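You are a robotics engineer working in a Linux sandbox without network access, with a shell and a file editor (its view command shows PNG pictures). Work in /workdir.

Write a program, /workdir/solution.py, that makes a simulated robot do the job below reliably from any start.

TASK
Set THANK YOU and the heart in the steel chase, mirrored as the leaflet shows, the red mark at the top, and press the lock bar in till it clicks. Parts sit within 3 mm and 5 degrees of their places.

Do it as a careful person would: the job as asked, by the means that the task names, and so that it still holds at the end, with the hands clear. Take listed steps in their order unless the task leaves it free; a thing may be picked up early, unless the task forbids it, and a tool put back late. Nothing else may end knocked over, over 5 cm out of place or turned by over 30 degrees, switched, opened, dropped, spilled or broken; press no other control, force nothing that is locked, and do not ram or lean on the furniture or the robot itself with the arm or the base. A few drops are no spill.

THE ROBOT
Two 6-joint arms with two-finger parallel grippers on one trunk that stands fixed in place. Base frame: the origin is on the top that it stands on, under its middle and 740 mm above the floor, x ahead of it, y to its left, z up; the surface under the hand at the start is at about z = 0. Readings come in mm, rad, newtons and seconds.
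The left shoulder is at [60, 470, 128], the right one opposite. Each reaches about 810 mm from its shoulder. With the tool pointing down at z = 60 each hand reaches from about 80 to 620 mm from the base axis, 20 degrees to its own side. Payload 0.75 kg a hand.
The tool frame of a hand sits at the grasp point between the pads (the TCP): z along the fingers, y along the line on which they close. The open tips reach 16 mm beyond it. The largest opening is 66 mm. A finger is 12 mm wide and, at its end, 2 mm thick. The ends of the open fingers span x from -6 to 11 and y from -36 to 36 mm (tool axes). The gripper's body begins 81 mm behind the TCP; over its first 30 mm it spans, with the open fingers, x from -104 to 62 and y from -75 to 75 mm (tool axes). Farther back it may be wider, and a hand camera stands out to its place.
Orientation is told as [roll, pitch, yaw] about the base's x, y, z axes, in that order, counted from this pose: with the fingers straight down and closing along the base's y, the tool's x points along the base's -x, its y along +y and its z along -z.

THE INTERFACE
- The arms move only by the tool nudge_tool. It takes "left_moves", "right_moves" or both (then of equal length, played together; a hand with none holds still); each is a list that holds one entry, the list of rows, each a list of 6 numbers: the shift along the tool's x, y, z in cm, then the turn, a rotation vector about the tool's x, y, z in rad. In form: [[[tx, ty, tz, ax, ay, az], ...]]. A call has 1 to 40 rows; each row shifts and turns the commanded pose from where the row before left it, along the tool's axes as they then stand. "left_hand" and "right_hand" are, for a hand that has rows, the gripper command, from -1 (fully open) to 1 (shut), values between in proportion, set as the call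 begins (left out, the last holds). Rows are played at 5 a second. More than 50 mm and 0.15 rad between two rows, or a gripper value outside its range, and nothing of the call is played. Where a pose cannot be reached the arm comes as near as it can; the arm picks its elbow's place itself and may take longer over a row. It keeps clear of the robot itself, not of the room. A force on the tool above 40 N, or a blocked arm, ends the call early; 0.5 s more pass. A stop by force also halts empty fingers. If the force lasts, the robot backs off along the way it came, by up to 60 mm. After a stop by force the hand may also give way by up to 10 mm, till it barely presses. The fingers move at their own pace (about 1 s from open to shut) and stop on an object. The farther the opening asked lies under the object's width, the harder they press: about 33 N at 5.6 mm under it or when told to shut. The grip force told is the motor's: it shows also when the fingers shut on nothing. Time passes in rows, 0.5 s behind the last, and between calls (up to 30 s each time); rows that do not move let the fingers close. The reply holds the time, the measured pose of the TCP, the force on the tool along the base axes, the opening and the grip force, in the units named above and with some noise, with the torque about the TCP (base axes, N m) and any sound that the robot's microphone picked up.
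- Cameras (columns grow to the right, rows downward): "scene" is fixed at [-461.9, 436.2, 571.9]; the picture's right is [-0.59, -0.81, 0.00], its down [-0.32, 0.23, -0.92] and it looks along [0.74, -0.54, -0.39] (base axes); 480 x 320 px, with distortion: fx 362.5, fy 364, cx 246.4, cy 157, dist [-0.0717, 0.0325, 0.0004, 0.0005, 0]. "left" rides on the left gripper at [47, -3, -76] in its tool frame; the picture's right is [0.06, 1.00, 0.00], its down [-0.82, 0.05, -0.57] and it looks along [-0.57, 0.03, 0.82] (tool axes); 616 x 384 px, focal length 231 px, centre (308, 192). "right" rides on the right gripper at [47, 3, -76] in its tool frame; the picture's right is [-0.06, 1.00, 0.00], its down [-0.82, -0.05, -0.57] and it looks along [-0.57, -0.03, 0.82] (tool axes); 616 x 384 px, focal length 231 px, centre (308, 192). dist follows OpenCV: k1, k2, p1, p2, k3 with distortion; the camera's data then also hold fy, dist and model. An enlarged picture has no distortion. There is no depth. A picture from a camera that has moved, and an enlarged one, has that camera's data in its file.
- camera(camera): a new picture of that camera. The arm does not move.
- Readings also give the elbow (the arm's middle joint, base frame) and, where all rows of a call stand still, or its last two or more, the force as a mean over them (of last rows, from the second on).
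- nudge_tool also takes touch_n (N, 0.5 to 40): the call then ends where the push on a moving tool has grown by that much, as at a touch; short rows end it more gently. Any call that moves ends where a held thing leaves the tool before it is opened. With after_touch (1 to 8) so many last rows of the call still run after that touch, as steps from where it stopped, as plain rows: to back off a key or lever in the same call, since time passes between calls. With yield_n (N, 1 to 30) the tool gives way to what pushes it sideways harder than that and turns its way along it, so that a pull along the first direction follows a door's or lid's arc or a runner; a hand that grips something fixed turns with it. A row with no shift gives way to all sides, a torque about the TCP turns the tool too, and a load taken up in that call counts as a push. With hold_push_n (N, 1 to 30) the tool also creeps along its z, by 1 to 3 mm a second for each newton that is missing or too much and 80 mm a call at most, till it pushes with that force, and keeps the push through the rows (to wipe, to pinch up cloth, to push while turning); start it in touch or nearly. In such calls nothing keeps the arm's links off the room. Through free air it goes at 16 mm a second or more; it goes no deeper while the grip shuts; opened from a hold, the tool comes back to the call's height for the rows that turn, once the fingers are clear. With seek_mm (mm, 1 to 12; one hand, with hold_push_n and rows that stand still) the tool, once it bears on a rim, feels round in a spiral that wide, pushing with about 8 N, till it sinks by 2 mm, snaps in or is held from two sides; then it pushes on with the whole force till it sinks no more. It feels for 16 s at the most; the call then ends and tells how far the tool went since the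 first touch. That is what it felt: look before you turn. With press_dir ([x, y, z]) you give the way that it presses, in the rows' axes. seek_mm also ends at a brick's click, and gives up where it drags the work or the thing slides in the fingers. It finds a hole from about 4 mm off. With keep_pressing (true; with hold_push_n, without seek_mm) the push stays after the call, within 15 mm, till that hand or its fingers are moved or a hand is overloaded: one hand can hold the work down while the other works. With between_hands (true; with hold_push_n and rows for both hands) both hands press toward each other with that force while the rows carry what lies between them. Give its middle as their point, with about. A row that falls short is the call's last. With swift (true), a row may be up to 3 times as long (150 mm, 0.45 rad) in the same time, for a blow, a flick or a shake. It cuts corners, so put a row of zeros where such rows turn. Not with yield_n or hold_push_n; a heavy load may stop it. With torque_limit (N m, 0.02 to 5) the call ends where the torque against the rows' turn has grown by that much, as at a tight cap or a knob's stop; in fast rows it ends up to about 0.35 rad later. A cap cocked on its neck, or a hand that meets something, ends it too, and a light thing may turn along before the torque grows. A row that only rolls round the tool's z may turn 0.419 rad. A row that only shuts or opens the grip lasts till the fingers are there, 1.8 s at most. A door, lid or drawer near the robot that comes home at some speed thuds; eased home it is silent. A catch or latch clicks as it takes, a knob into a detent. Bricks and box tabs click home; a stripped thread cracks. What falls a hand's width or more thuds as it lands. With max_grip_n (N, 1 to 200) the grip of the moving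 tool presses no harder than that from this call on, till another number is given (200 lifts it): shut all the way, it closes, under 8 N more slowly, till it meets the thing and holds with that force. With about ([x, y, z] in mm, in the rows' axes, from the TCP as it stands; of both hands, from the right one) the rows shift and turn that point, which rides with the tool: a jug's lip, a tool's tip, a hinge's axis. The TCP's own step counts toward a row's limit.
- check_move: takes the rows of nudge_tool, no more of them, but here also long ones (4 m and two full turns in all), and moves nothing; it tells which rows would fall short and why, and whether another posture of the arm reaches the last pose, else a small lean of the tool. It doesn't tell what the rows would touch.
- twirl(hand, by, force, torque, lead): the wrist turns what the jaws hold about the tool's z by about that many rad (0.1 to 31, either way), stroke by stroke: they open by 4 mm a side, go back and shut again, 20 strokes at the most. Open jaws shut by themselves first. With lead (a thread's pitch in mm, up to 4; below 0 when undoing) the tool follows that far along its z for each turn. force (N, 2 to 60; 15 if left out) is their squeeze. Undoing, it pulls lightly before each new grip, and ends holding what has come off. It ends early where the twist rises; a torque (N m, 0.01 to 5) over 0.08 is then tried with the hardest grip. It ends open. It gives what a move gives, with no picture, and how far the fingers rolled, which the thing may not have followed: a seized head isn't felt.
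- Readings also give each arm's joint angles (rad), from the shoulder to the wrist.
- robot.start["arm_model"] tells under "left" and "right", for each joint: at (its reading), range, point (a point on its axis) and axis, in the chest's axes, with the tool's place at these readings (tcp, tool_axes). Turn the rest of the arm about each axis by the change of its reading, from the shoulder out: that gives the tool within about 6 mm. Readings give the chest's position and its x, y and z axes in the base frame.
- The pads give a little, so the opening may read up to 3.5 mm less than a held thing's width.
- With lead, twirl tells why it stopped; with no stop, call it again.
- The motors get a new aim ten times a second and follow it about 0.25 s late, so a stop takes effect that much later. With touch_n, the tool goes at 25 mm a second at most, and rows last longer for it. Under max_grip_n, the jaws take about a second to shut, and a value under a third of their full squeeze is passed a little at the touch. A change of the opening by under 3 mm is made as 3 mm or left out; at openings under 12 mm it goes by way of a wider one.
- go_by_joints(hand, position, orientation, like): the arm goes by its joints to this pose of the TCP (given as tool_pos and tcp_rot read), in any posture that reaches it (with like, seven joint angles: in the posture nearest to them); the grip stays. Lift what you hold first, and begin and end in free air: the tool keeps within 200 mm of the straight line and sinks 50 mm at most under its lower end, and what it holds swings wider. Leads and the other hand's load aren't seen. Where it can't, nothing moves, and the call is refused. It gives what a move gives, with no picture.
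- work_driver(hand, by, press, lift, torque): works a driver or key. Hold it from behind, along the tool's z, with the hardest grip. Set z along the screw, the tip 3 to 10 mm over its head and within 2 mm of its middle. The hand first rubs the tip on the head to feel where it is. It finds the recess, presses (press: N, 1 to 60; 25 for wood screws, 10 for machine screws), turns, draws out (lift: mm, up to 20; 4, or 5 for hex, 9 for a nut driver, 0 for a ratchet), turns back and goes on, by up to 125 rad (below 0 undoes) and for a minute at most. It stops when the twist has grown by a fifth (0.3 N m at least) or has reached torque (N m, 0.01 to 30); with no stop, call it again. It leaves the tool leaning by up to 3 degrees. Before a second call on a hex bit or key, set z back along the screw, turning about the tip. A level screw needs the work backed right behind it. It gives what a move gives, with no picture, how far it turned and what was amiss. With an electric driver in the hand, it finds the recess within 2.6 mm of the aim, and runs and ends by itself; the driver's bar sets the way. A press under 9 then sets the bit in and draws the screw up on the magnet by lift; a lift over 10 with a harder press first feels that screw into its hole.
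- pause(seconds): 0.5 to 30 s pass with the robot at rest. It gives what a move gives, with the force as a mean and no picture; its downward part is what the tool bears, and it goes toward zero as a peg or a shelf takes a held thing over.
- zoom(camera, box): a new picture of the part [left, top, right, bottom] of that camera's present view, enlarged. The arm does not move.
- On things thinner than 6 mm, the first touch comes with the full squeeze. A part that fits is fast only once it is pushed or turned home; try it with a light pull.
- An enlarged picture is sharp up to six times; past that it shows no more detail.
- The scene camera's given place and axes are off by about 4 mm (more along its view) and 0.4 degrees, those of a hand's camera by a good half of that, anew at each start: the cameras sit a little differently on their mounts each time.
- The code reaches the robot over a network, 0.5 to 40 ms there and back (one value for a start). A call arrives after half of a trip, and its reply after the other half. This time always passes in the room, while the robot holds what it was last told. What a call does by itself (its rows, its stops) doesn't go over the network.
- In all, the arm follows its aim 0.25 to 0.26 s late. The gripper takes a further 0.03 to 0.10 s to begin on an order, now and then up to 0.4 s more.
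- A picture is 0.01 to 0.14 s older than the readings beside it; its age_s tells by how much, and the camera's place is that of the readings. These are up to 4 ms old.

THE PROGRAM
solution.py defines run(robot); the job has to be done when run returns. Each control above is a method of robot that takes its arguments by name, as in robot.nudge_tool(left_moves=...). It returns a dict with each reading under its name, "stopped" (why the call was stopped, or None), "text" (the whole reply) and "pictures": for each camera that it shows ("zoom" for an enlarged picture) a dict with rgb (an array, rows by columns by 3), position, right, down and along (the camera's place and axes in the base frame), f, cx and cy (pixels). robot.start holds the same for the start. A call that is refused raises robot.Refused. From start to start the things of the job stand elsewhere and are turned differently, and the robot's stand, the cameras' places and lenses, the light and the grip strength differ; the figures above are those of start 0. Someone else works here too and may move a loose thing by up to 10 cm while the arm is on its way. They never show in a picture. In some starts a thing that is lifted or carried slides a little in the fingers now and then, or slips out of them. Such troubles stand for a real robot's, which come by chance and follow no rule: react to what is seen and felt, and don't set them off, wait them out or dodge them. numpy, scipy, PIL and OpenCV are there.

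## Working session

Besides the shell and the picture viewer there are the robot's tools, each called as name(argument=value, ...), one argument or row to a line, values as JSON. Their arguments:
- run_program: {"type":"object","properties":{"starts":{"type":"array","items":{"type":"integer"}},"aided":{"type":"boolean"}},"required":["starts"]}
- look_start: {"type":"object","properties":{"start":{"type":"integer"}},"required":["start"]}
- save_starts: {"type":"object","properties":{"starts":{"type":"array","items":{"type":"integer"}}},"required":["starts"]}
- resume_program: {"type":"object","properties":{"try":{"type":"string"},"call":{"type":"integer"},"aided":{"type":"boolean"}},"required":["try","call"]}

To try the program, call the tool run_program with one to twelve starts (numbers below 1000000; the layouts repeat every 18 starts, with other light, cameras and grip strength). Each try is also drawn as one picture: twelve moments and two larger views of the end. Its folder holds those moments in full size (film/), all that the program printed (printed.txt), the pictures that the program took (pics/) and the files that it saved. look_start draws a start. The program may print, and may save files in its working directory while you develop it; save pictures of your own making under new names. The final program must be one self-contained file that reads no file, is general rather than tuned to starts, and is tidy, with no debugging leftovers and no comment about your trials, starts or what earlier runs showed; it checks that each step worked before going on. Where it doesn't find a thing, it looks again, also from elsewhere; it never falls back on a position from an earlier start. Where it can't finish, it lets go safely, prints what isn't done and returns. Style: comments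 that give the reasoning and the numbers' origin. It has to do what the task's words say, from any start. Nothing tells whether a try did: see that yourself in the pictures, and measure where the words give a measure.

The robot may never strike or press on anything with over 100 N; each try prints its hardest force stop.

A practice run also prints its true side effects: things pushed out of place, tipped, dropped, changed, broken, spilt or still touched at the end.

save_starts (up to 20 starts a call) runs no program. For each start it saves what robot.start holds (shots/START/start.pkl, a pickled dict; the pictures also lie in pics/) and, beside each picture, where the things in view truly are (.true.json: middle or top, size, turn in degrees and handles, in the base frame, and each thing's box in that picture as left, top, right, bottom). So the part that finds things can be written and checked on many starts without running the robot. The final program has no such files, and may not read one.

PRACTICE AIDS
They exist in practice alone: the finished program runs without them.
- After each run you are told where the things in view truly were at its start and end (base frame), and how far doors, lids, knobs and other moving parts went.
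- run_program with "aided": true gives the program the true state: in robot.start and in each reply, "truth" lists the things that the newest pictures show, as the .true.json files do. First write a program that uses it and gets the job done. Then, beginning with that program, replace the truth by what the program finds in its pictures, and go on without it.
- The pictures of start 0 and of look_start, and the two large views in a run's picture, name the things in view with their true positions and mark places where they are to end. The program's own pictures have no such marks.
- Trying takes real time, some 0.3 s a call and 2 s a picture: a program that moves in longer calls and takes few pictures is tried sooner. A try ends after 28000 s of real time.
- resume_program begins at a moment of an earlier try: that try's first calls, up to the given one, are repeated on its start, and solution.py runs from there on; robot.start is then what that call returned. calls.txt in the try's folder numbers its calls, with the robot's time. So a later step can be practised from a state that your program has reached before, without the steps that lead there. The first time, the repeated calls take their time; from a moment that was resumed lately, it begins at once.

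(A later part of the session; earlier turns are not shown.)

View /workdir/pics/m.png

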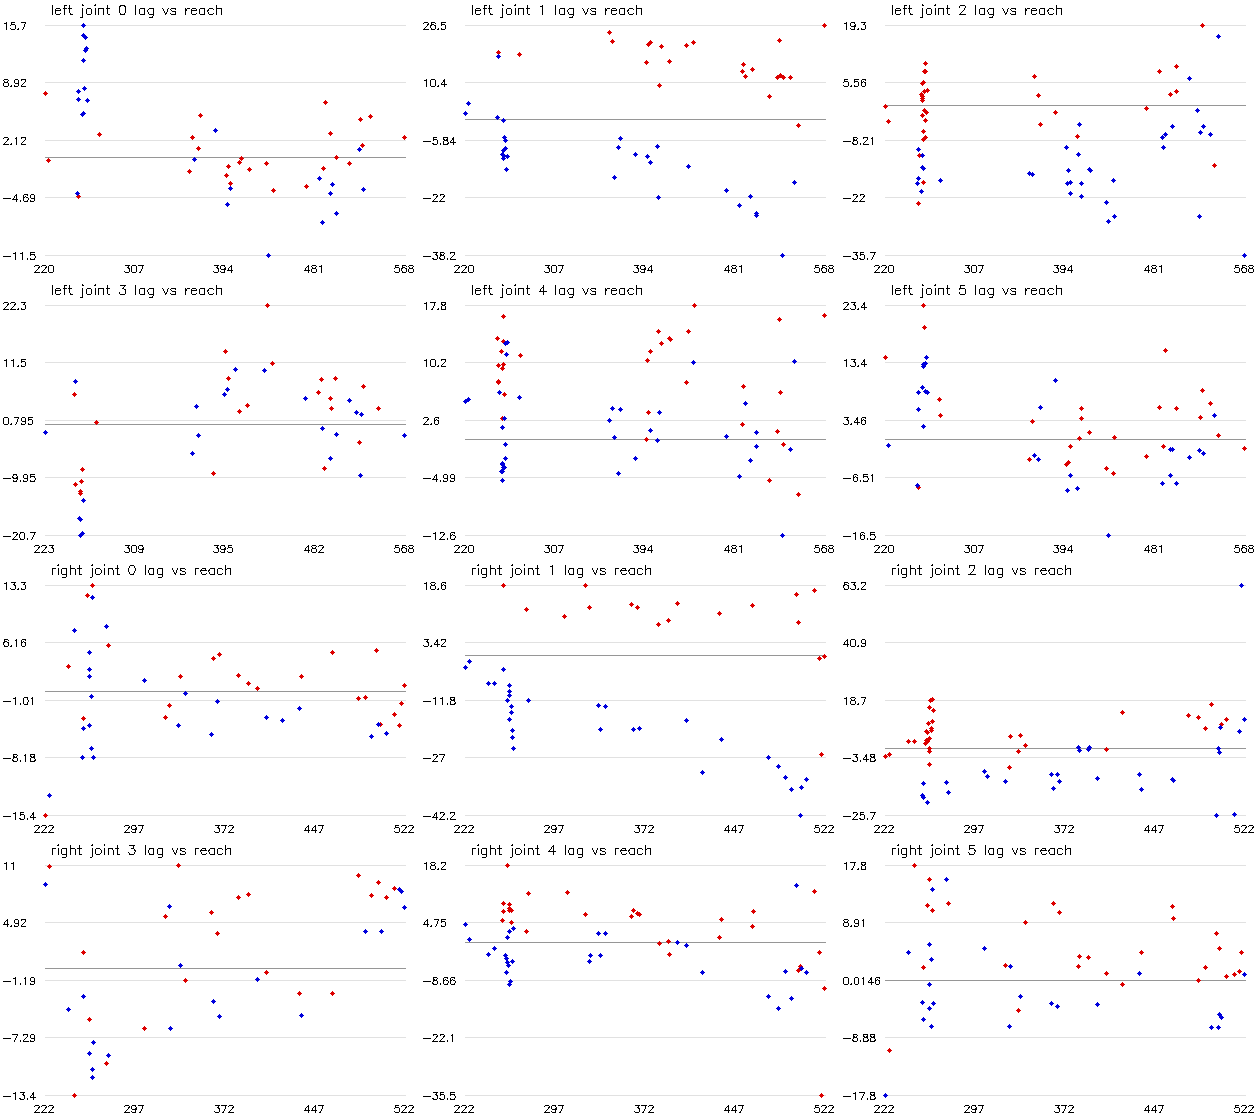

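View /workdir/pics/m2.png

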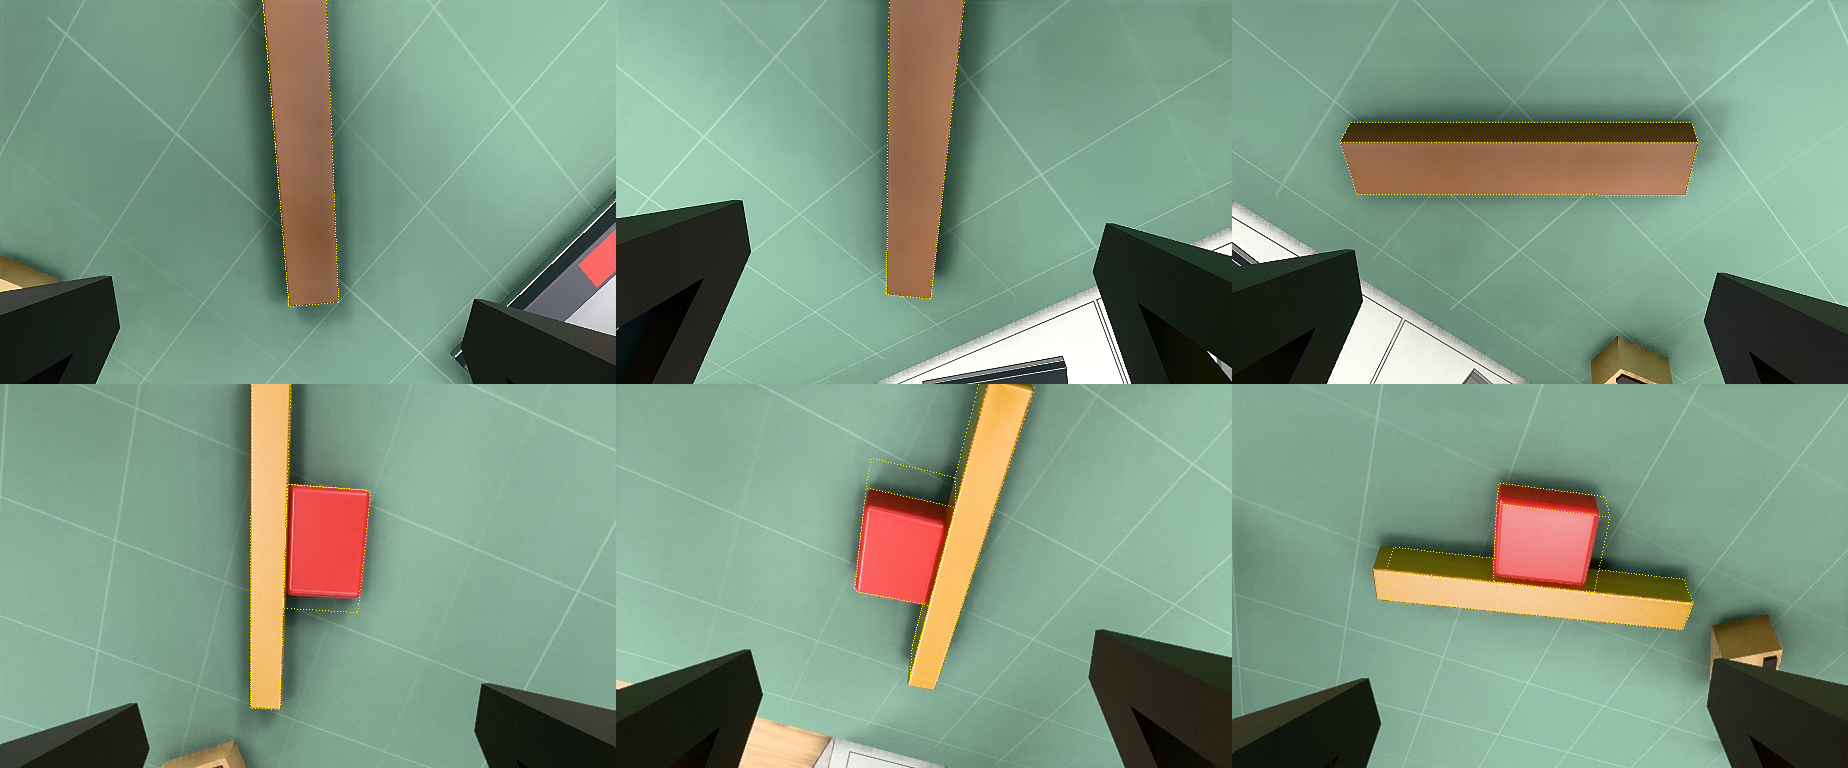

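```bash
cd /workdir; ls; cat kin.py lib1.py; cat vis0.py
```

```text
an1.py
an2.py
an3.py
an4.py
blk.pkl
blk2.pkl
cal_bar.py
cal_blk.py
cal_blk2.py
cal_chase.py
cal_fing.py
chase_matches.pkl
chase_poses.pkl
kin.py
lib0.py
lib1.py
mont.py
pics
plot.py
runs
shots
solution.py
start0
tab.py
vis0.py
import numpy as np
from scipy.spatial.transform import Rotation as Rot
R0=np.diag([-1.,1.,-1.])
def rmat(rpy): return Rot.from_euler('xyz',rpy).as_matrix()@R0
def rpy_of(R): return Rot.from_matrix(R@R0.T).as_euler('xyz')
def rv(v): return Rot.from_rotvec(v).as_matrix()
def lg(R): return Rot.from_matrix(R).as_rotvec()
class Kin:
    def __init__(s,start,h):
        m=start['arm_model'][h]; k=[0,1,3,4,5,6]
        s.q0=np.array(m['at'])[k]; s.lim=np.array(m['range'])[k]
        off=np.array([0,0,128.])
        s.pt=np.array(m['point'])[k]+off; s.ax=np.array(m['axis'])[k]; s.ax/=np.linalg.norm(s.ax,axis=1)[:,None]
        s.p0=np.array(m['tcp'])+off
        U,_,V=np.linalg.svd(np.array(m['tool_axes']).T); s.Rt=U@V
    def fk(s,q,jac=False):
        R=np.eye(3);t=np.zeros(3);A=[];P=[]
        for i in range(6):
            a=R@s.ax[i];p=R@s.pt[i]+t;A.append(a);P.append(p)
            Q=rv(a*(q[i]-s.q0[i])); R=Q@R; t=Q@(t-p)+p
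        p=R@s.p0+t;Rr=R@s.Rt
        if not jac: return p,Rr
        A=np.array(A);J=np.vstack([np.cross(A,p-np.array(P)).T,A.T])
        return p,Rr,J
    def ik(s,p,R,q):
        q=np.array(q,float)
        for i in range(50):
            a,B,J=s.fk(q,True)
            e=np.r_[p-a,lg(R@B.T)*200]; J[3:]*=200
            d=np.linalg.solve(J.T@J+1*np.eye(6),J.T@e)
            q+=d*min(1,0.3/max(abs(d).max(),1e-9))
            if abs(d).max()<1e-7:break
        return q
import pickle, time, cv2
np.set_printoptions(suppress=True,linewidth=200,precision=3)
LOG=[]
def pose(r,h): return np.array(r[h+'_tool_pos'],float), rmat(r[h+'_tcp_rot'])
def proj(c,P):
    d=np.array(P,float)-c['position']; z=d@c['along']
    return np.stack([c['cx']+c['f']*(d@c['right'])/z, c['cy']+c['f']*(d@c['down'])/z],-1)
def zbox(u,v,z):
    w=616/z;h=384/z
    l=min(max(u-w/2,0),616-w);t=min(max(v-h/2,0),384-h)
    return [round(l),round(t),round(l+w),round(t+h)]
class Arm:
    def __init__(s,robot,h):
        s.r=robot;s.h=h;s.last=robot.start;s.K=Kin(robot.start,h)
        s.p,s.R=pose(robot.start,h); s.q=s.K.ik(s.p,s.R,s.K.q0)
    def solve(s,p,R):
        best=None
        for roll in (-2,0,2):
            seed=np.array([s.q[0],0.2,1.4,0,1.5,roll])
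            q=s.K.ik(p,R,seed); q[5]=(q[5]+np.pi)%(2*np.pi)-np.pi
            a,B=s.K.fk(q)
            if np.linalg.norm(a-p)<0.1 and np.linalg.norm(lg(B@R.T))<1e-3 and (q>s.K.lim[:,0]+0.02).all() and (q<s.K.lim[:,1]-0.02).all() and abs(q[3])<1.6 and q[2]>0.35: return q
        return None
    def go(s,p,R=None,still=0,step=40.,turn=0.13,quiet=False,**kw):
        p=np.array(p,float)
        if R is None:R=s.R
        q=s.solve(p,R)
        if q is None: print('UNREACHABLE',s.h,p,rpy_of(R)); return None
        n=max(1,int(np.ceil(np.linalg.norm(p-s.p)/step)))
        while True:
            P=[s.p+(p-s.p)*t for t in np.linspace(0,1,n+1)]
            Rs=[s.R]+[s.K.fk(s.q+(q-s.q)*t)[1] for t in np.linspace(0,1,n+1)[1:-1]]+[R]
            rows=[list(Rs[i].T@(P[i+1]-P[i])/10)+list(lg(Rs[i].T@Rs[i+1])) for i in range(n)]
            if max(np.linalg.norm(r[3:]) for r in rows)<=turn: break
            n+=1
        rows=[[float(v) for v in r] for r in rows]+[[0.]*6]*still
        if 'grip' in kw: kw[s.h+'_hand']=kw.pop('grip')
        while rows:
            r=s.r.nudge_tool(**{s.h+'_moves':[rows[:40]]},**kw); rows=rows[40:]
        s.p,s.R,s.q=p,R,q;s.last=r
        mp,mR=pose(r,s.h); qm=s.K.ik(mp,mR,q)
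        LOG.append(dict(kind='go',h=s.h,qc=q,qm=qm,r={k:v for k,v in r.items() if k!='pictures'}))
        extra=[l for l in r['text'].split('\n') if not l.startswith(('left_','right_','chest','clock','left joints','right joints'))]
        if not quiet or extra: print(s.h,'cmd',p.round(1),rpy_of(R).round(3),'d',(mp-p).round(1),'qerr',((q-qm)*1e3).round(0),'F',r[s.h+'_wrist_force'],'w',r[s.h+'_gripper_width'],r['stopped'] or '',extra or '')
        return r
    def pic(s,tag,box=None):
        c=s.r.camera(camera=s.h)['pictures'][s.h] if box is None else s.r.zoom(camera=s.h,box=box)['pictures']['zoom']
        LOG.append(dict(kind='pic',h=s.h,tag=tag,c=c,r={k:v for k,v in s.last.items() if k!='pictures'},qc=s.q))
        return c
    def cam(s):
        c0=s.r.start['pictures'][s.h];p0,Ra=pose(s.r.start,s.h);p,R=pose(s.last,s.h);D=R@Ra.T
        return dict(position=p+D@(c0['position']-p0),right=D@c0['right'],down=D@c0['down'],along=D@c0['along'],f=c0['f'],cx=c0['cx'],cy=c0['cy'])
    def zoom(s,tag,P,z):
        u,v=proj(s.cam(),P); return s.pic(tag,zbox(u,v,z))
    def view(s,P,dist,R,d=(-0.2,0,1.)):
        d=R@np.array(d); d/=np.linalg.norm(d)
        return s.go(np.array(P)-d*dist-R@np.array([47,0,-76.]),R,still=4)
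def save(robot): pickle.dump(dict(start=robot.start,log=LOG),open('log.pkl','wb'))
import numpy as np, cv2, pickle
from kin import *
np.set_printoptions(suppress=True,linewidth=200,precision=2)
def T(R=np.eye(3),p=(0,0,0)):
    M=np.eye(4);M[:3,:3]=R;M[:3,3]=p;return M
def inv(M): return T(M[:3,:3].T,-M[:3,:3].T@M[:3,3])
def app(M,P): return np.asarray(P)@M[:3,:3].T+M[:3,3]
def cam_T(c):
    U,_,V=np.linalg.svd(np.stack([c['right'],c['down'],c['along']],1)); return T(U@V,c['position'])
class Pic:
    def __init__(s,c):
        s.c=c;s.rgb=c['rgb'];s.f=c['f'];s.cc=np.array([c['cx'],c['cy']])-0.5
        s.lab=cv2.cvtColor(s.rgb.astype(np.float32)/255,cv2.COLOR_RGB2Lab); s.bl={}
        s.T=cam_T(c)
    def blur(s,g):
        g=round(g,1)
        if g not in s.bl: s.bl[g]=cv2.GaussianBlur(s.lab,(0,0),g)
        return s.bl[g]
    def pr(s,P): return P[...,:2]/P[...,2:]*s.f+s.cc
def samp(img,uv):
    sh=uv.shape[:-1];m=uv.reshape(sh[0],-1,2).astype(np.float32)
    return cv2.remap(img,m[...,0],m[...,1],cv2.INTER_LINEAR,borderMode=cv2.BORDER_REPLICATE).reshape(sh+img.shape[2:])
def box_edges(lo,hi,eye):
    out=[]
    vis=[[eye[a]<lo[a],eye[a]>hi[a]] for a in range(3)];B=np.array([lo,hi],float)
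    for a in range(3):
        b,c=(a+1)%3,(a+2)%3
        for i in (0,1):
            for j in (0,1):
                if vis[b][i] or vis[c][j]:
                    p=np.zeros((2,3));p[:,a]=B[:,a];p[:,b]=B[i,b];p[:,c]=B[j,c];out.append(p)
    return out
def loop(P,z):
    P=np.c_[np.array(P,float),np.full(len(P),z)];return [np.array([P[i],P[(i+1)%len(P)]]) for i in range(len(P))]
def rect(x0,x1,y0,y1,z): return loop([(x0,y0),(x1,y0),(x1,y1),(x0,y1)],z)
def hidden(P,eye,boxes):
    h=np.zeros(len(P),bool);d=eye-P;d=np.where(abs(d)<1e-9,1e-9,d)
    for lo,hi in boxes:
        a=(np.array(lo)+.3-P)/d;b=(np.array(hi)-.3-P)/d
        t0=np.minimum(a,b).max(1);t1=np.maximum(a,b).min(1)
        h|=(t1>np.maximum(t0,0))&(t0<1)
    return h
def samples(pic,segs,M,gap=5):
    idx=[];fr=[]
    S=np.array(segs);uv=pic.pr(app(M,S));L=np.linalg.norm(uv[:,1]-uv[:,0],axis=1)
    for i,l in enumerate(L):
        n=int(min(l,3000)/gap)
        if n<1 and l>gap*.4:n=1
        idx+= [i]*n; fr+=list((np.arange(n)+.5)/max(n,1))
    return np.array(idx),np.array(fr)
def geom(pic,segs,M,idx,fr):
    S=np.array(segs)[idx];P=S[:,0]+(S[:,1]-S[:,0])*fr[:,None]
    uv=pic.pr(app(M,P));t=pic.pr(app(M,P+1e-3*(S[:,1]-S[:,0])))-uv;t/=np.linalg.norm(t,axis=1)[:,None]
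    return P,uv,t,np.c_[t[:,1],-t[:,0]]
def search(pic,uv,t,n,rng):
    st=max(rng/10,0.4);s=np.arange(-12,13)*st
    g=uv[:,None,None]+s[None,:,None,None]*n[:,None,None]+np.array([-2,-1,0,1,2])[None,None,:,None]*t[:,None,None]
    pr=samp(pic.blur(max(0.7,st*0.8)),g).mean(2)
    m=np.linalg.norm(pr[:,2:]-pr[:,:-2],axis=-1)/(2*st)*max(1,st);s=s[1:-1]
    pk=(m[:,1:-1]>=m[:,:-2])&(m[:,1:-1]>m[:,2:])
    sc=np.where(pk,np.sqrt(m[:,1:-1])*np.exp(-.5*(s[1:-1]/rng)**2),0);k=sc.argmax(1)+1;i=np.arange(len(k))
    a,b,c=m[i,k-1],m[i,k],m[i,k+1];d=s[k]+st*.5*(a-c)/np.minimum(a-2*b+c,-1e-6)
    return d,np.where(sc.max(1)>0,b,0)
def match(pic,segs,M,rng,boxes=(),mask=None):
    idx,fr=samples(pic,segs,M);P,uv,t,n=geom(pic,segs,M,idx,fr)
    ok=(uv>3).all(1)&(uv<np.array(pic.rgb.shape[1::-1])-4).all(1)&~hidden(P,inv(M)[:3,3],boxes)
    if mask is not None: ok&=samp(mask,uv[:,None])[:,0]==0
    idx,fr,P,uv,t,n=[a[ok] for a in (idx,fr,P,uv,t,n)]
    d,m=search(pic,uv,t,n,rng)
    return dict(idx=idx,fr=fr,P=P,uv=uv+n*d[:,None],n=n,m=m,d=d)
def fit(pic,model,M,ranges=(12,8,5,3,2,2),mask=None,prior=(10,0.1)):
    M0=M
    for rng in ranges:
        segs,boxes=model(inv(M)[:3,3]);a=match(pic,segs,M,rng,boxes,mask)
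        w0=np.clip((a['m']-0.7)/2,0,1)
        for it in range(4):
            Q=app(M,a['P']);r=((a['uv']-pic.pr(Q))*a['n']).sum(1)
            g=np.c_[a['n'],-(a['n']*Q[:,:2]).sum(1)/Q[:,2]]*pic.f/Q[:,2:]
            J=np.c_[g,np.cross(Q-M[:3,3],g)]
            sc=max(rng/4,0.5);w=w0/(1+(r/sc)**2)**2/sc**2/4
            Pm=np.diag([prior[0]**-2.]*3+[prior[1]**-2.]*3);e=np.r_[M0[:3,3]-M[:3,3],lg(M0[:3,:3]@M[:3,:3].T)]
            x=np.linalg.solve(J.T@(J*w[:,None])+Pm,J.T@(w*r)+Pm@e)
            M=T(rv(x[3:])@M[:3,:3],M[:3,3]+x[:3])
    a['r']=r;a['w']=w0
    return M,((abs(r)<1)*w0).mean(),a
def coarse(pic,model,M,R=40,mask=None,rolls=(-.1,-.05,0,.05,.1)):
    best=(-1,M);img=pic.blur(2.5);gx=cv2.Sobel(img,-1,1,0)/8;gy=cv2.Sobel(img,-1,0,1)/8
    G=np.dstack([(gx*gx).sum(2),(gx*gy).sum(2),(gy*gy).sum(2)]).astype(np.float32)
    if mask is not None:G[mask>0]=0
    G=np.pad(G,((1,1),(1,1),(0,0)))
    sh=np.stack(np.meshgrid(*[np.arange(-R,R+1,3.)]*2),-1).reshape(-1,2)
    for ro in rolls:
        d=M[:3,3]/np.linalg.norm(M[:3,3]);M1=T(rv(d*ro)@M[:3,:3],M[:3,3])
        segs,boxes=model(inv(M1)[:3,3]);idx,fr=samples(pic,segs,M1,7);P,uv,t,n=geom(pic,segs,M1,idx,fr)
        ok=~hidden(P,inv(M1)[:3,3],boxes);uv,n=uv[ok],n[ok]
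        g=samp(G,uv[:,None]+sh[None]+1);e=g[...,0]*n[:,:1]**2+2*g[...,1]*n[:,:1]*n[:,1:]+g[...,2]*n[:,1:]**2
        sc=(e/(g[...,0]+g[...,2]+2))**2;sc=sc.mean(0);k=sc.argmax()
        if sc[k]>best[0]:
            u=pic.pr(M1[:3,3])+sh[k];d2=np.r_[(u-pic.cc)/pic.f,1];d2/=np.linalg.norm(d2)
            best=(sc[k],T(rv(np.cross(d,d2)))@M1)
    return best[1]
def draw(pic,model,M,im=None,col=(255,255,0)):
    if im is None: im=pic.rgb.copy()
    segs,boxes=model(inv(M)[:3,3]);idx,fr=samples(pic,segs,M,3);P,uv,t,n=geom(pic,segs,M,idx,fr)
    for u in uv[~hidden(P,inv(M)[:3,3],boxes)]:
        x,y=np.round(u).astype(int)
        if 0<=x<im.shape[1] and 0<=y<im.shape[0]: im[y,x]=col
    return im
def sheet(ims,out,cols=3,scale=1):
    h,w=ims[0].shape[:2];W=np.zeros((h*((len(ims)+cols-1)//cols),w*cols,3),np.uint8)
    for k,i in enumerate(ims):W[h*(k//cols):h*(k//cols)+i.shape[0],w*(k%cols):w*(k%cols)+i.shape[1]]=i
    cv2.imwrite(out,cv2.resize(W,None,fx=scale,fy=scale,interpolation=cv2.INTER_AREA)[...,::-1])
def darkmask(pic):
    m=(pic.blur(1.5)[...,0]<17).astype(np.uint8);m=cv2.morphologyEx(m,cv2.MORPH_OPEN,np.ones((13,13)))
    return cv2.dilate(m,np.ones((9,9)))
```

View /workdir/start0/pics/000_scene.png

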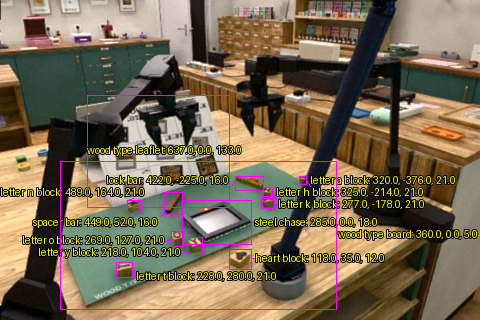

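```bash
cd /workdir; cat tab.py; python3 tab.py | head -150; cat cal_blk2.py; cat cal_bar.py; ls runs/006_start0 runs/006_start0/pics | head -80
```

```text
import json,pickle
for s in range(5,18):
    T={}
    for c in ['scene','left','right']:
        for t in json.load(open(f'shots/{s}/pics/000_{c}.true.json'))['things']:
            T[t['name']]=t
    d=pickle.load(open(f'shots/{s}/start.pkl','rb'))
    print('--- start',s,d['left_tool_pos'],d['right_tool_pos'],d['pictures']['scene']['position'])
    for n in sorted(T):
        t=T[n]
        if 'size' not in t: print('  ',t); continue
        print('  ',n.replace('letter ','').replace(' block',''),[int(v) for v in t['centre']],int(t['yaw']),t['tilt'] or '',t['size'] if not ('block' in n or 'bar' in n or 'chase' in n or 'wood' in n) else '')
--- start 5 [396.5, 470.4, 264.9] [353.1, -387.5, 270.1] [-308.4 1460.6  853.1]
   coin dish [450, -760, 167] 0  [140.0, 100.0, 14.0]
   heart [201, -211, 21] 110  
   a [268, -365, 21] -128  
   h [415, -57, 21] -154  
   k [197, -304, 21] 68  
   n [320, -108, 21] 12  
   o [184, -12, 21] -99  
   t [128, 92, 12] -19  
   u [105, -91, 12] -110  
   y [226, 154, 21] -39  
   lock bar [482, -168, 16] -94 94 
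   spacer bar [493, 96, 16] -67  
   {'name': 'squishy toy', 'centre': [300.0, -741.0, 186.0], 'corners': [[306.0, -704.0, 186.0], [260.0, -730.0, 186.0], [296.0, -777.0, 186.0], [340.0, -749.0, 186.0]], 'top_z': 213.0}
--- start 6 [326.0, 139.3, 269.8] [367.8, -199.7, 222.0] [ 97.  809.2 395.7]
   heart [221, -257, 21] 9  
   a [192, -156, 21] 19  
   h [482, -155, 21] -151  
   k [218, 180, 21] 113  
   n [450, 49, 21] -151  
   o [110, -7, 12] -172  
   t [215, 241, 21] -70  
   u [282, -84, 21] -6  
   y [237, 350, 21] -46  
   lock bar [427, -60, 16] -163 94 
   spacer bar [447, 198, 16] 51  
   steel chase [285, 50, 18] -90  
   wood type board [360, 50, 5] -90  
   wood type leaflet [637, 50, 133] -90  
--- start 7 [352.2, 36.9, 220.4] [395.9, -248.1, 222.1] [-362.6 1380.7  721.7]
   heart [249, -378, 21] -98  
   a [291, -247, 21] -14  
   h [467, -72, 21] -128  
   k [128, -111, 12] 154  
   n [349, 116, 21] 146  
   o [266, 141, 21] -84  
   t [314, 322, 21] 123  
   u [203, -294, 21] 143  
   y [195, 0, 21] 0  
   lock bar [407, -134, 16] -17 94 
   spacer bar [458, 43, 16] -4  
   steel chase [285, 0, 18] -90  
   wood type board [360, 0, 5] -90  
   wood type leaflet [637, 0, 133] -90  
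--- start 8 [289.2, 20.2, 220.0] [325.7, -262.6, 278.8] [-962.4  895.5  866.2]
   a [263, -205, 21] 112  
   h [330, -211, 21] -143  
   k [110, -223, 12] -92  
   n [448, -192, 21] -24  
   o [109, -24, 12] 19  
   t [246, 266, 21] 63  
   u [229, -413, 21] -13  
   y [198, 216, 21] -178  
   lock bar [447, -98, 16] 111 94 
   spacer bar [458, 53, 16] -159  
   steel chase [285, -50, 18] -90  
   wood type board [360, -50, 5] -90  
   wood type leaflet [637, -50, 133] -90  
--- start 9 [396.1, 470.3, 204.5] [296.7, -295.5, 340.4] [-228.7  653.7  687.8]
   heart [174, -147, 19] -36 19 
   a [219, -261, 21] -49  
   h [448, -23, 21] 29  
   k [203, -378, 21] 107  
   n [491, -148, 21] -123  
   o [190, 109, 21] 104  
   t [156, 215, 10] 149 90 
   u [125, -292, 12] -119  
   y [284, 273, 21] -33  
   lock bar [432, -237, 16] 35 94 
   spacer bar [393, 96, 16] -132  
   steel chase [285, -50, 18] -90  
   wood type board [360, -50, 5] -90  
--- start 10 [334.3, 116.9, 221.1] [319.1, -154.7, 270.3] [-311.7  459.5  594.1]
   heart [175, -153, 20] 157 21 
   a [259, -215, 21] 37  
   h [462, 14, 21] -31  
   k [164, -45, 16] 119 17 
   n [426, 111, 21] 67  
   o [270, 176, 21] 10  
   t [294, 238, 21] -119  
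   u [322, -285, 21] -46  
   y [319, 297, 21] -144  
   lock bar [445, -206, 16] -177 94 
   spacer bar [436, 217, 16] 167  
   steel chase [285, 0, 18] -90  
   wood type board [360, 0, 5] -90  
   wood type leaflet [637, 0, 133] -90  
--- start 11 [360.9, 212.4, 221.6] [330.2, -127.3, 221.3] [-178.8  703.1  449. ]
   heart [260, -235, 21] 157  
   a [95, 27, 12] 90  
   h [448, -32, 21] 160  
   k [186, -43, 21] -14  
   n [429, 137, 21] -96  
   o [285, 168, 21] 94  
   t [196, 279, 21] 165  
   u [195, -309, 21] -151  
   y [143, 180, 12] 129  
   lock bar [478, -134, 16] -105 94 
   spacer bar [372, 210, 16] 149  
   steel chase [285, 50, 18] -90  
   wood type board [360, 50, 5] -90  
   wood type leaflet [637, 50, 133] -90  
--- start 12 [362.6, 208.8, 222.0] [341.8, -92.8, 220.7] [-923.9 1032.9  823.7]
   heart [167, -20, 18] -126 15 
   a [159, 102, 15] 41 24 
   h [425, 148, 21] 122  
   k [200, -188, 21] 148  
   n [411, -41, 21] 115  
   o [171, 298, 18] -46 22 
   t [269, 186, 21] 74  
   u [316, -341, 21] -169  
   y [135, 223, 12] 51  
   lock bar [429, -185, 16] -25 94 
   spacer bar [476, 77, 16] 97  
   steel chase [285, 0, 18] -90  
   wood type board [360, 0, 5] -90  
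   wood type leaflet [637, 0, 133] -90  
--- start 13 [289.4, 12.3, 219.9] [329.1, -257.6, 273.9] [-278.6  880.4 1524.6]
   heart [229, -338, 21] 76  
   a [147, -64, 12] -151  
   h [451, -182, 21] 162  
   k [93, -124, 12] -135  
   n [435, -42, 21] 164  
   o [115, 65, 12] -174  
   t [196, 168, 21] -77  
   u [161, -201, 16] -113 18 
   y [281, 168, 21] 101  
   lock bar [322, -124, 16] -14 94 
   spacer bar [471, 26, 16] -17  
   steel chase [285, 0, 18] -90  
   wood type board [360, 0, 5] -90  
   wood type leaflet [637, 0, 133] -90  
--- start 14 [289.3, 21.4, 220.5] [302.7, -289.0, 339.7] [-932.5 1582.3  620.6]
   heart [283, -261, 21] 6  
   a [234, -180, 21] -78  
   h [463, -211, 21] 104  
   k [181, 76, 21] 5  
   n [459, 151, 21] 135  
   o [164, -63, 17] 48 17 
   t [127, -1, 12] 147  
   lock bar [401, -134, 16] -50 94 
   spacer bar [376, 89, 16] 136  
   steel chase [285, -50, 18] -90  
   wood type board [360, -50, 5] -90  
   wood type leaflet [637, -50, 133] -90  
--- start 15 [396.4, 469.5, 254.5] [412.4, -430.3, 259.3] [-440.6  537.9  648.8]
   coin dish [450, -810, 167] 0  [140.0, 100.0, 14.0]
   heart [228, -157, 21] -5  
   a [264, -350, 21] 107  
   h [468, -33, 21] -52  
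from vis0 import *
from scipy.optimize import least_squares
D=pickle.load(open('blk.pkl','rb'));ims=[];OUT={}
for k in range(0,len(D),3):
    name,w=D[k][:2];P=[Pic(d[2]) for d in D[k:k+3]];Ms=[d[3] for d in D[k:k+3]];g=np.array([w,21.4])
    for it in range(3):
        sg=lambda g,M:box_edges([-g[0]/2,-16,0],[g[0]/2,16,g[1]],inv(M)[:3,3])
        A=[match(p,sg(g,M),M,3) for p,M in zip(P,Ms)]
        def res(x):
            o=[]
            for i,(p,M,a) in enumerate(zip(P,Ms,A)):
                v=x[2+6*i:][:6];s=np.array(sg(x[:2],M))
                if len(s)!=len(sg(g,M)): s=np.array(sg(g,M))
                s=s[a['idx']];Q=s[:,0]+(s[:,1]-s[:,0])*a['fr'][:,None]
                o+=[((a['uv']-p.pr(app(M@T(rv(v[3:]/100),v[:3]),Q)))*a['n']).sum(1)*(a['m']>2),v[3:]*1.]
            return np.concatenate(o)
        x=least_squares(res,np.r_[g,np.zeros(18)],loss='cauchy',f_scale=0.5).x;g=x[:2]
        Ms=[M@T(rv(x[5+6*i:8+6*i]/100),x[2+6*i:5+6*i]) for i,M in enumerate(Ms)]
    print(name,w,g)
    xs=(np.arange(440)-219.5)/10;ys=-(np.arange(340)-169.5)/10
    G=np.stack(list(np.meshgrid(xs,ys))+[np.full((340,440),g[1]+1.2)],-1)
    r=samp(P[0].rgb,P[0].pr(app(Ms[0],G)));ims.append(r)
    l=cv2.cvtColor(r,cv2.COLOR_RGB2Lab)[...,2].astype(float);ins=(abs(G[...,0])<w/2-.7)&(abs(G[...,1])<15.3)
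    l=r[...,0].astype(float)
    th=(np.percentile(l[ins],10)+np.percentile(l[ins],90))/2-10;m=((l<th)&ins).astype(np.uint8)
    cs,_=cv2.findContours(m,cv2.RETR_CCOMP,cv2.CHAIN_APPROX_NONE)
    O=[]
    for c in cs:
        if cv2.contourArea(c)>200:
            a=cv2.approxPolyDP(c,3.5,True)[:,0];O.append(np.c_[xs[a[:,0]],ys[a[:,1]]]);print('   ',O[-1].round(1).tolist())
    OUT[name]=(g,Ms,O)
pickle.dump(OUT,open('blk2.pkl','wb'))
sheet(ims,'pics/m.png',3)
exec(open('cal_blk.py').read().split('ims=[];D=[]')[0])
def run(tag,sg,g,Wf,names):
    E=[e for e in L['log'] if e['kind']=='pic' and e['tag']==tag];P=[Pic(e['c']) for e in E];Ms=[]
    for e,p in zip(E,P):
        md=lambda eye:sg(g,eye);M=coarse(p,md,inv(camT(e))@Wf,25,rolls=(0,));M,q,a=fit(p,md,M,(8,5,3,2,2),prior=(5,0.01));Ms.append(M)
    n=len(g)
    for rng in (5,3,3,2):
        A=[match(p,sg(g,inv(M)[:3,3])[0],M,rng,sg(g,inv(M)[:3,3])[1]) for p,M in zip(P,Ms)]
        def res(x):
            o=[]
            for i,(p,M,a) in enumerate(zip(P,Ms,A)):
                v=x[n+6*i:][:6];s=np.array(sg(x[:n],inv(M)[:3,3])[0])[a['idx']];Q=s[:,0]+(s[:,1]-s[:,0])*a['fr'][:,None]
                o+=[((a['uv']-p.pr(app(M@T(rv(v[3:]/100),v[:3]),Q)))*a['n']).sum(1)*(a['m']>1.5),v[3:]*1.]
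            return np.concatenate(o)
        x=least_squares(res,np.r_[g,np.zeros(6*len(P))],loss='cauchy',f_scale=0.5).x;g=x[:n]
        Ms=[M@T(rv(x[n+3+6*i:n+6+6*i]/100),x[n+6*i:n+3+6*i]) for i,M in enumerate(Ms)]
    print(tag,dict(zip(names.split(),g.round(2).tolist())),[(camT(e)@M)[:3,3] for e,M in zip(E,Ms)])
    return [draw(p,lambda eye:sg(g,eye),M) for p,M in zip(P,Ms)]
ims=run('spacer bar',lambda g,eye:(box_edges([-55.5,-g[0]/2,0],[55.5,g[0]/2,g[1]],eye),[]),np.array([18,13.]),T(rv([0,0,np.radians(-45)]),[449,52,9]),'w h')
def lb(g,eye):
    B=[([-55.5,-g[0]/2,0],[55.5,g[0]/2,g[1]]),([-g[2]/2,-g[3]/2,g[1]],[g[2]/2,g[3]/2,g[4]])]
    return box_edges(*B[0],eye)+box_edges(*B[1],eye),B
Rl=rv([0,0,np.radians(16)])@rv([np.radians(94),0,0])
ims+=run('lock bar',lb,np.array([16,12,36,12,38.]),T(Rl,np.array([422,-225,16])-Rl@[0,0,19]),'w h hl hw top')
sheet(ims,'pics/m2.png',3)
runs/006_start0:
calls.txt
film
film.png
log.pkl
pics
printed.txt
solution.py

runs/006_start0/pics:
000_left.json
000_left.png
000_right.json
000_right.png
000_scene.json
000_scene.png
005_left.json
005_left.png
006_zoom.json
006_zoom.png
007_zoom.json
007_zoom.png
008_zoom.json
008_zoom.png
009_zoom.json
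009_zoom.png
012_left.json
012_left.png
013_zoom.json
013_zoom.png
014_zoom.json
014_zoom.png
015_zoom.json
015_zoom.png
016_zoom.json
016_zoom.png
017_zoom.json
017_zoom.png
023_zoom.json
023_zoom.png
024_zoom.json
024_zoom.png
026_zoom.json
026_zoom.png
027_zoom.json
027_zoom.png
030_zoom.json
030_zoom.png
031_zoom.json
031_zoom.png
034_zoom.json
034_zoom.png
037_zoom.json
037_zoom.png
039_zoom.json
039_zoom.png
041_zoom.json
041_zoom.png
044_zoom.json
044_zoom.png
049_right.json
049_right.png
053_zoom.json
053_zoom.png
056_zoom.json
056_zoom.png
058_zoom.json
058_zoom.png
065_zoom.json
065_zoom.png
068_zoom.json
068_zoom.png
070_zoom.json
070_zoom.png
077_zoom.json
077_zoom.png
080_zoom.json
080_zoom.png
082_zoom.json
082_zoom.png
```

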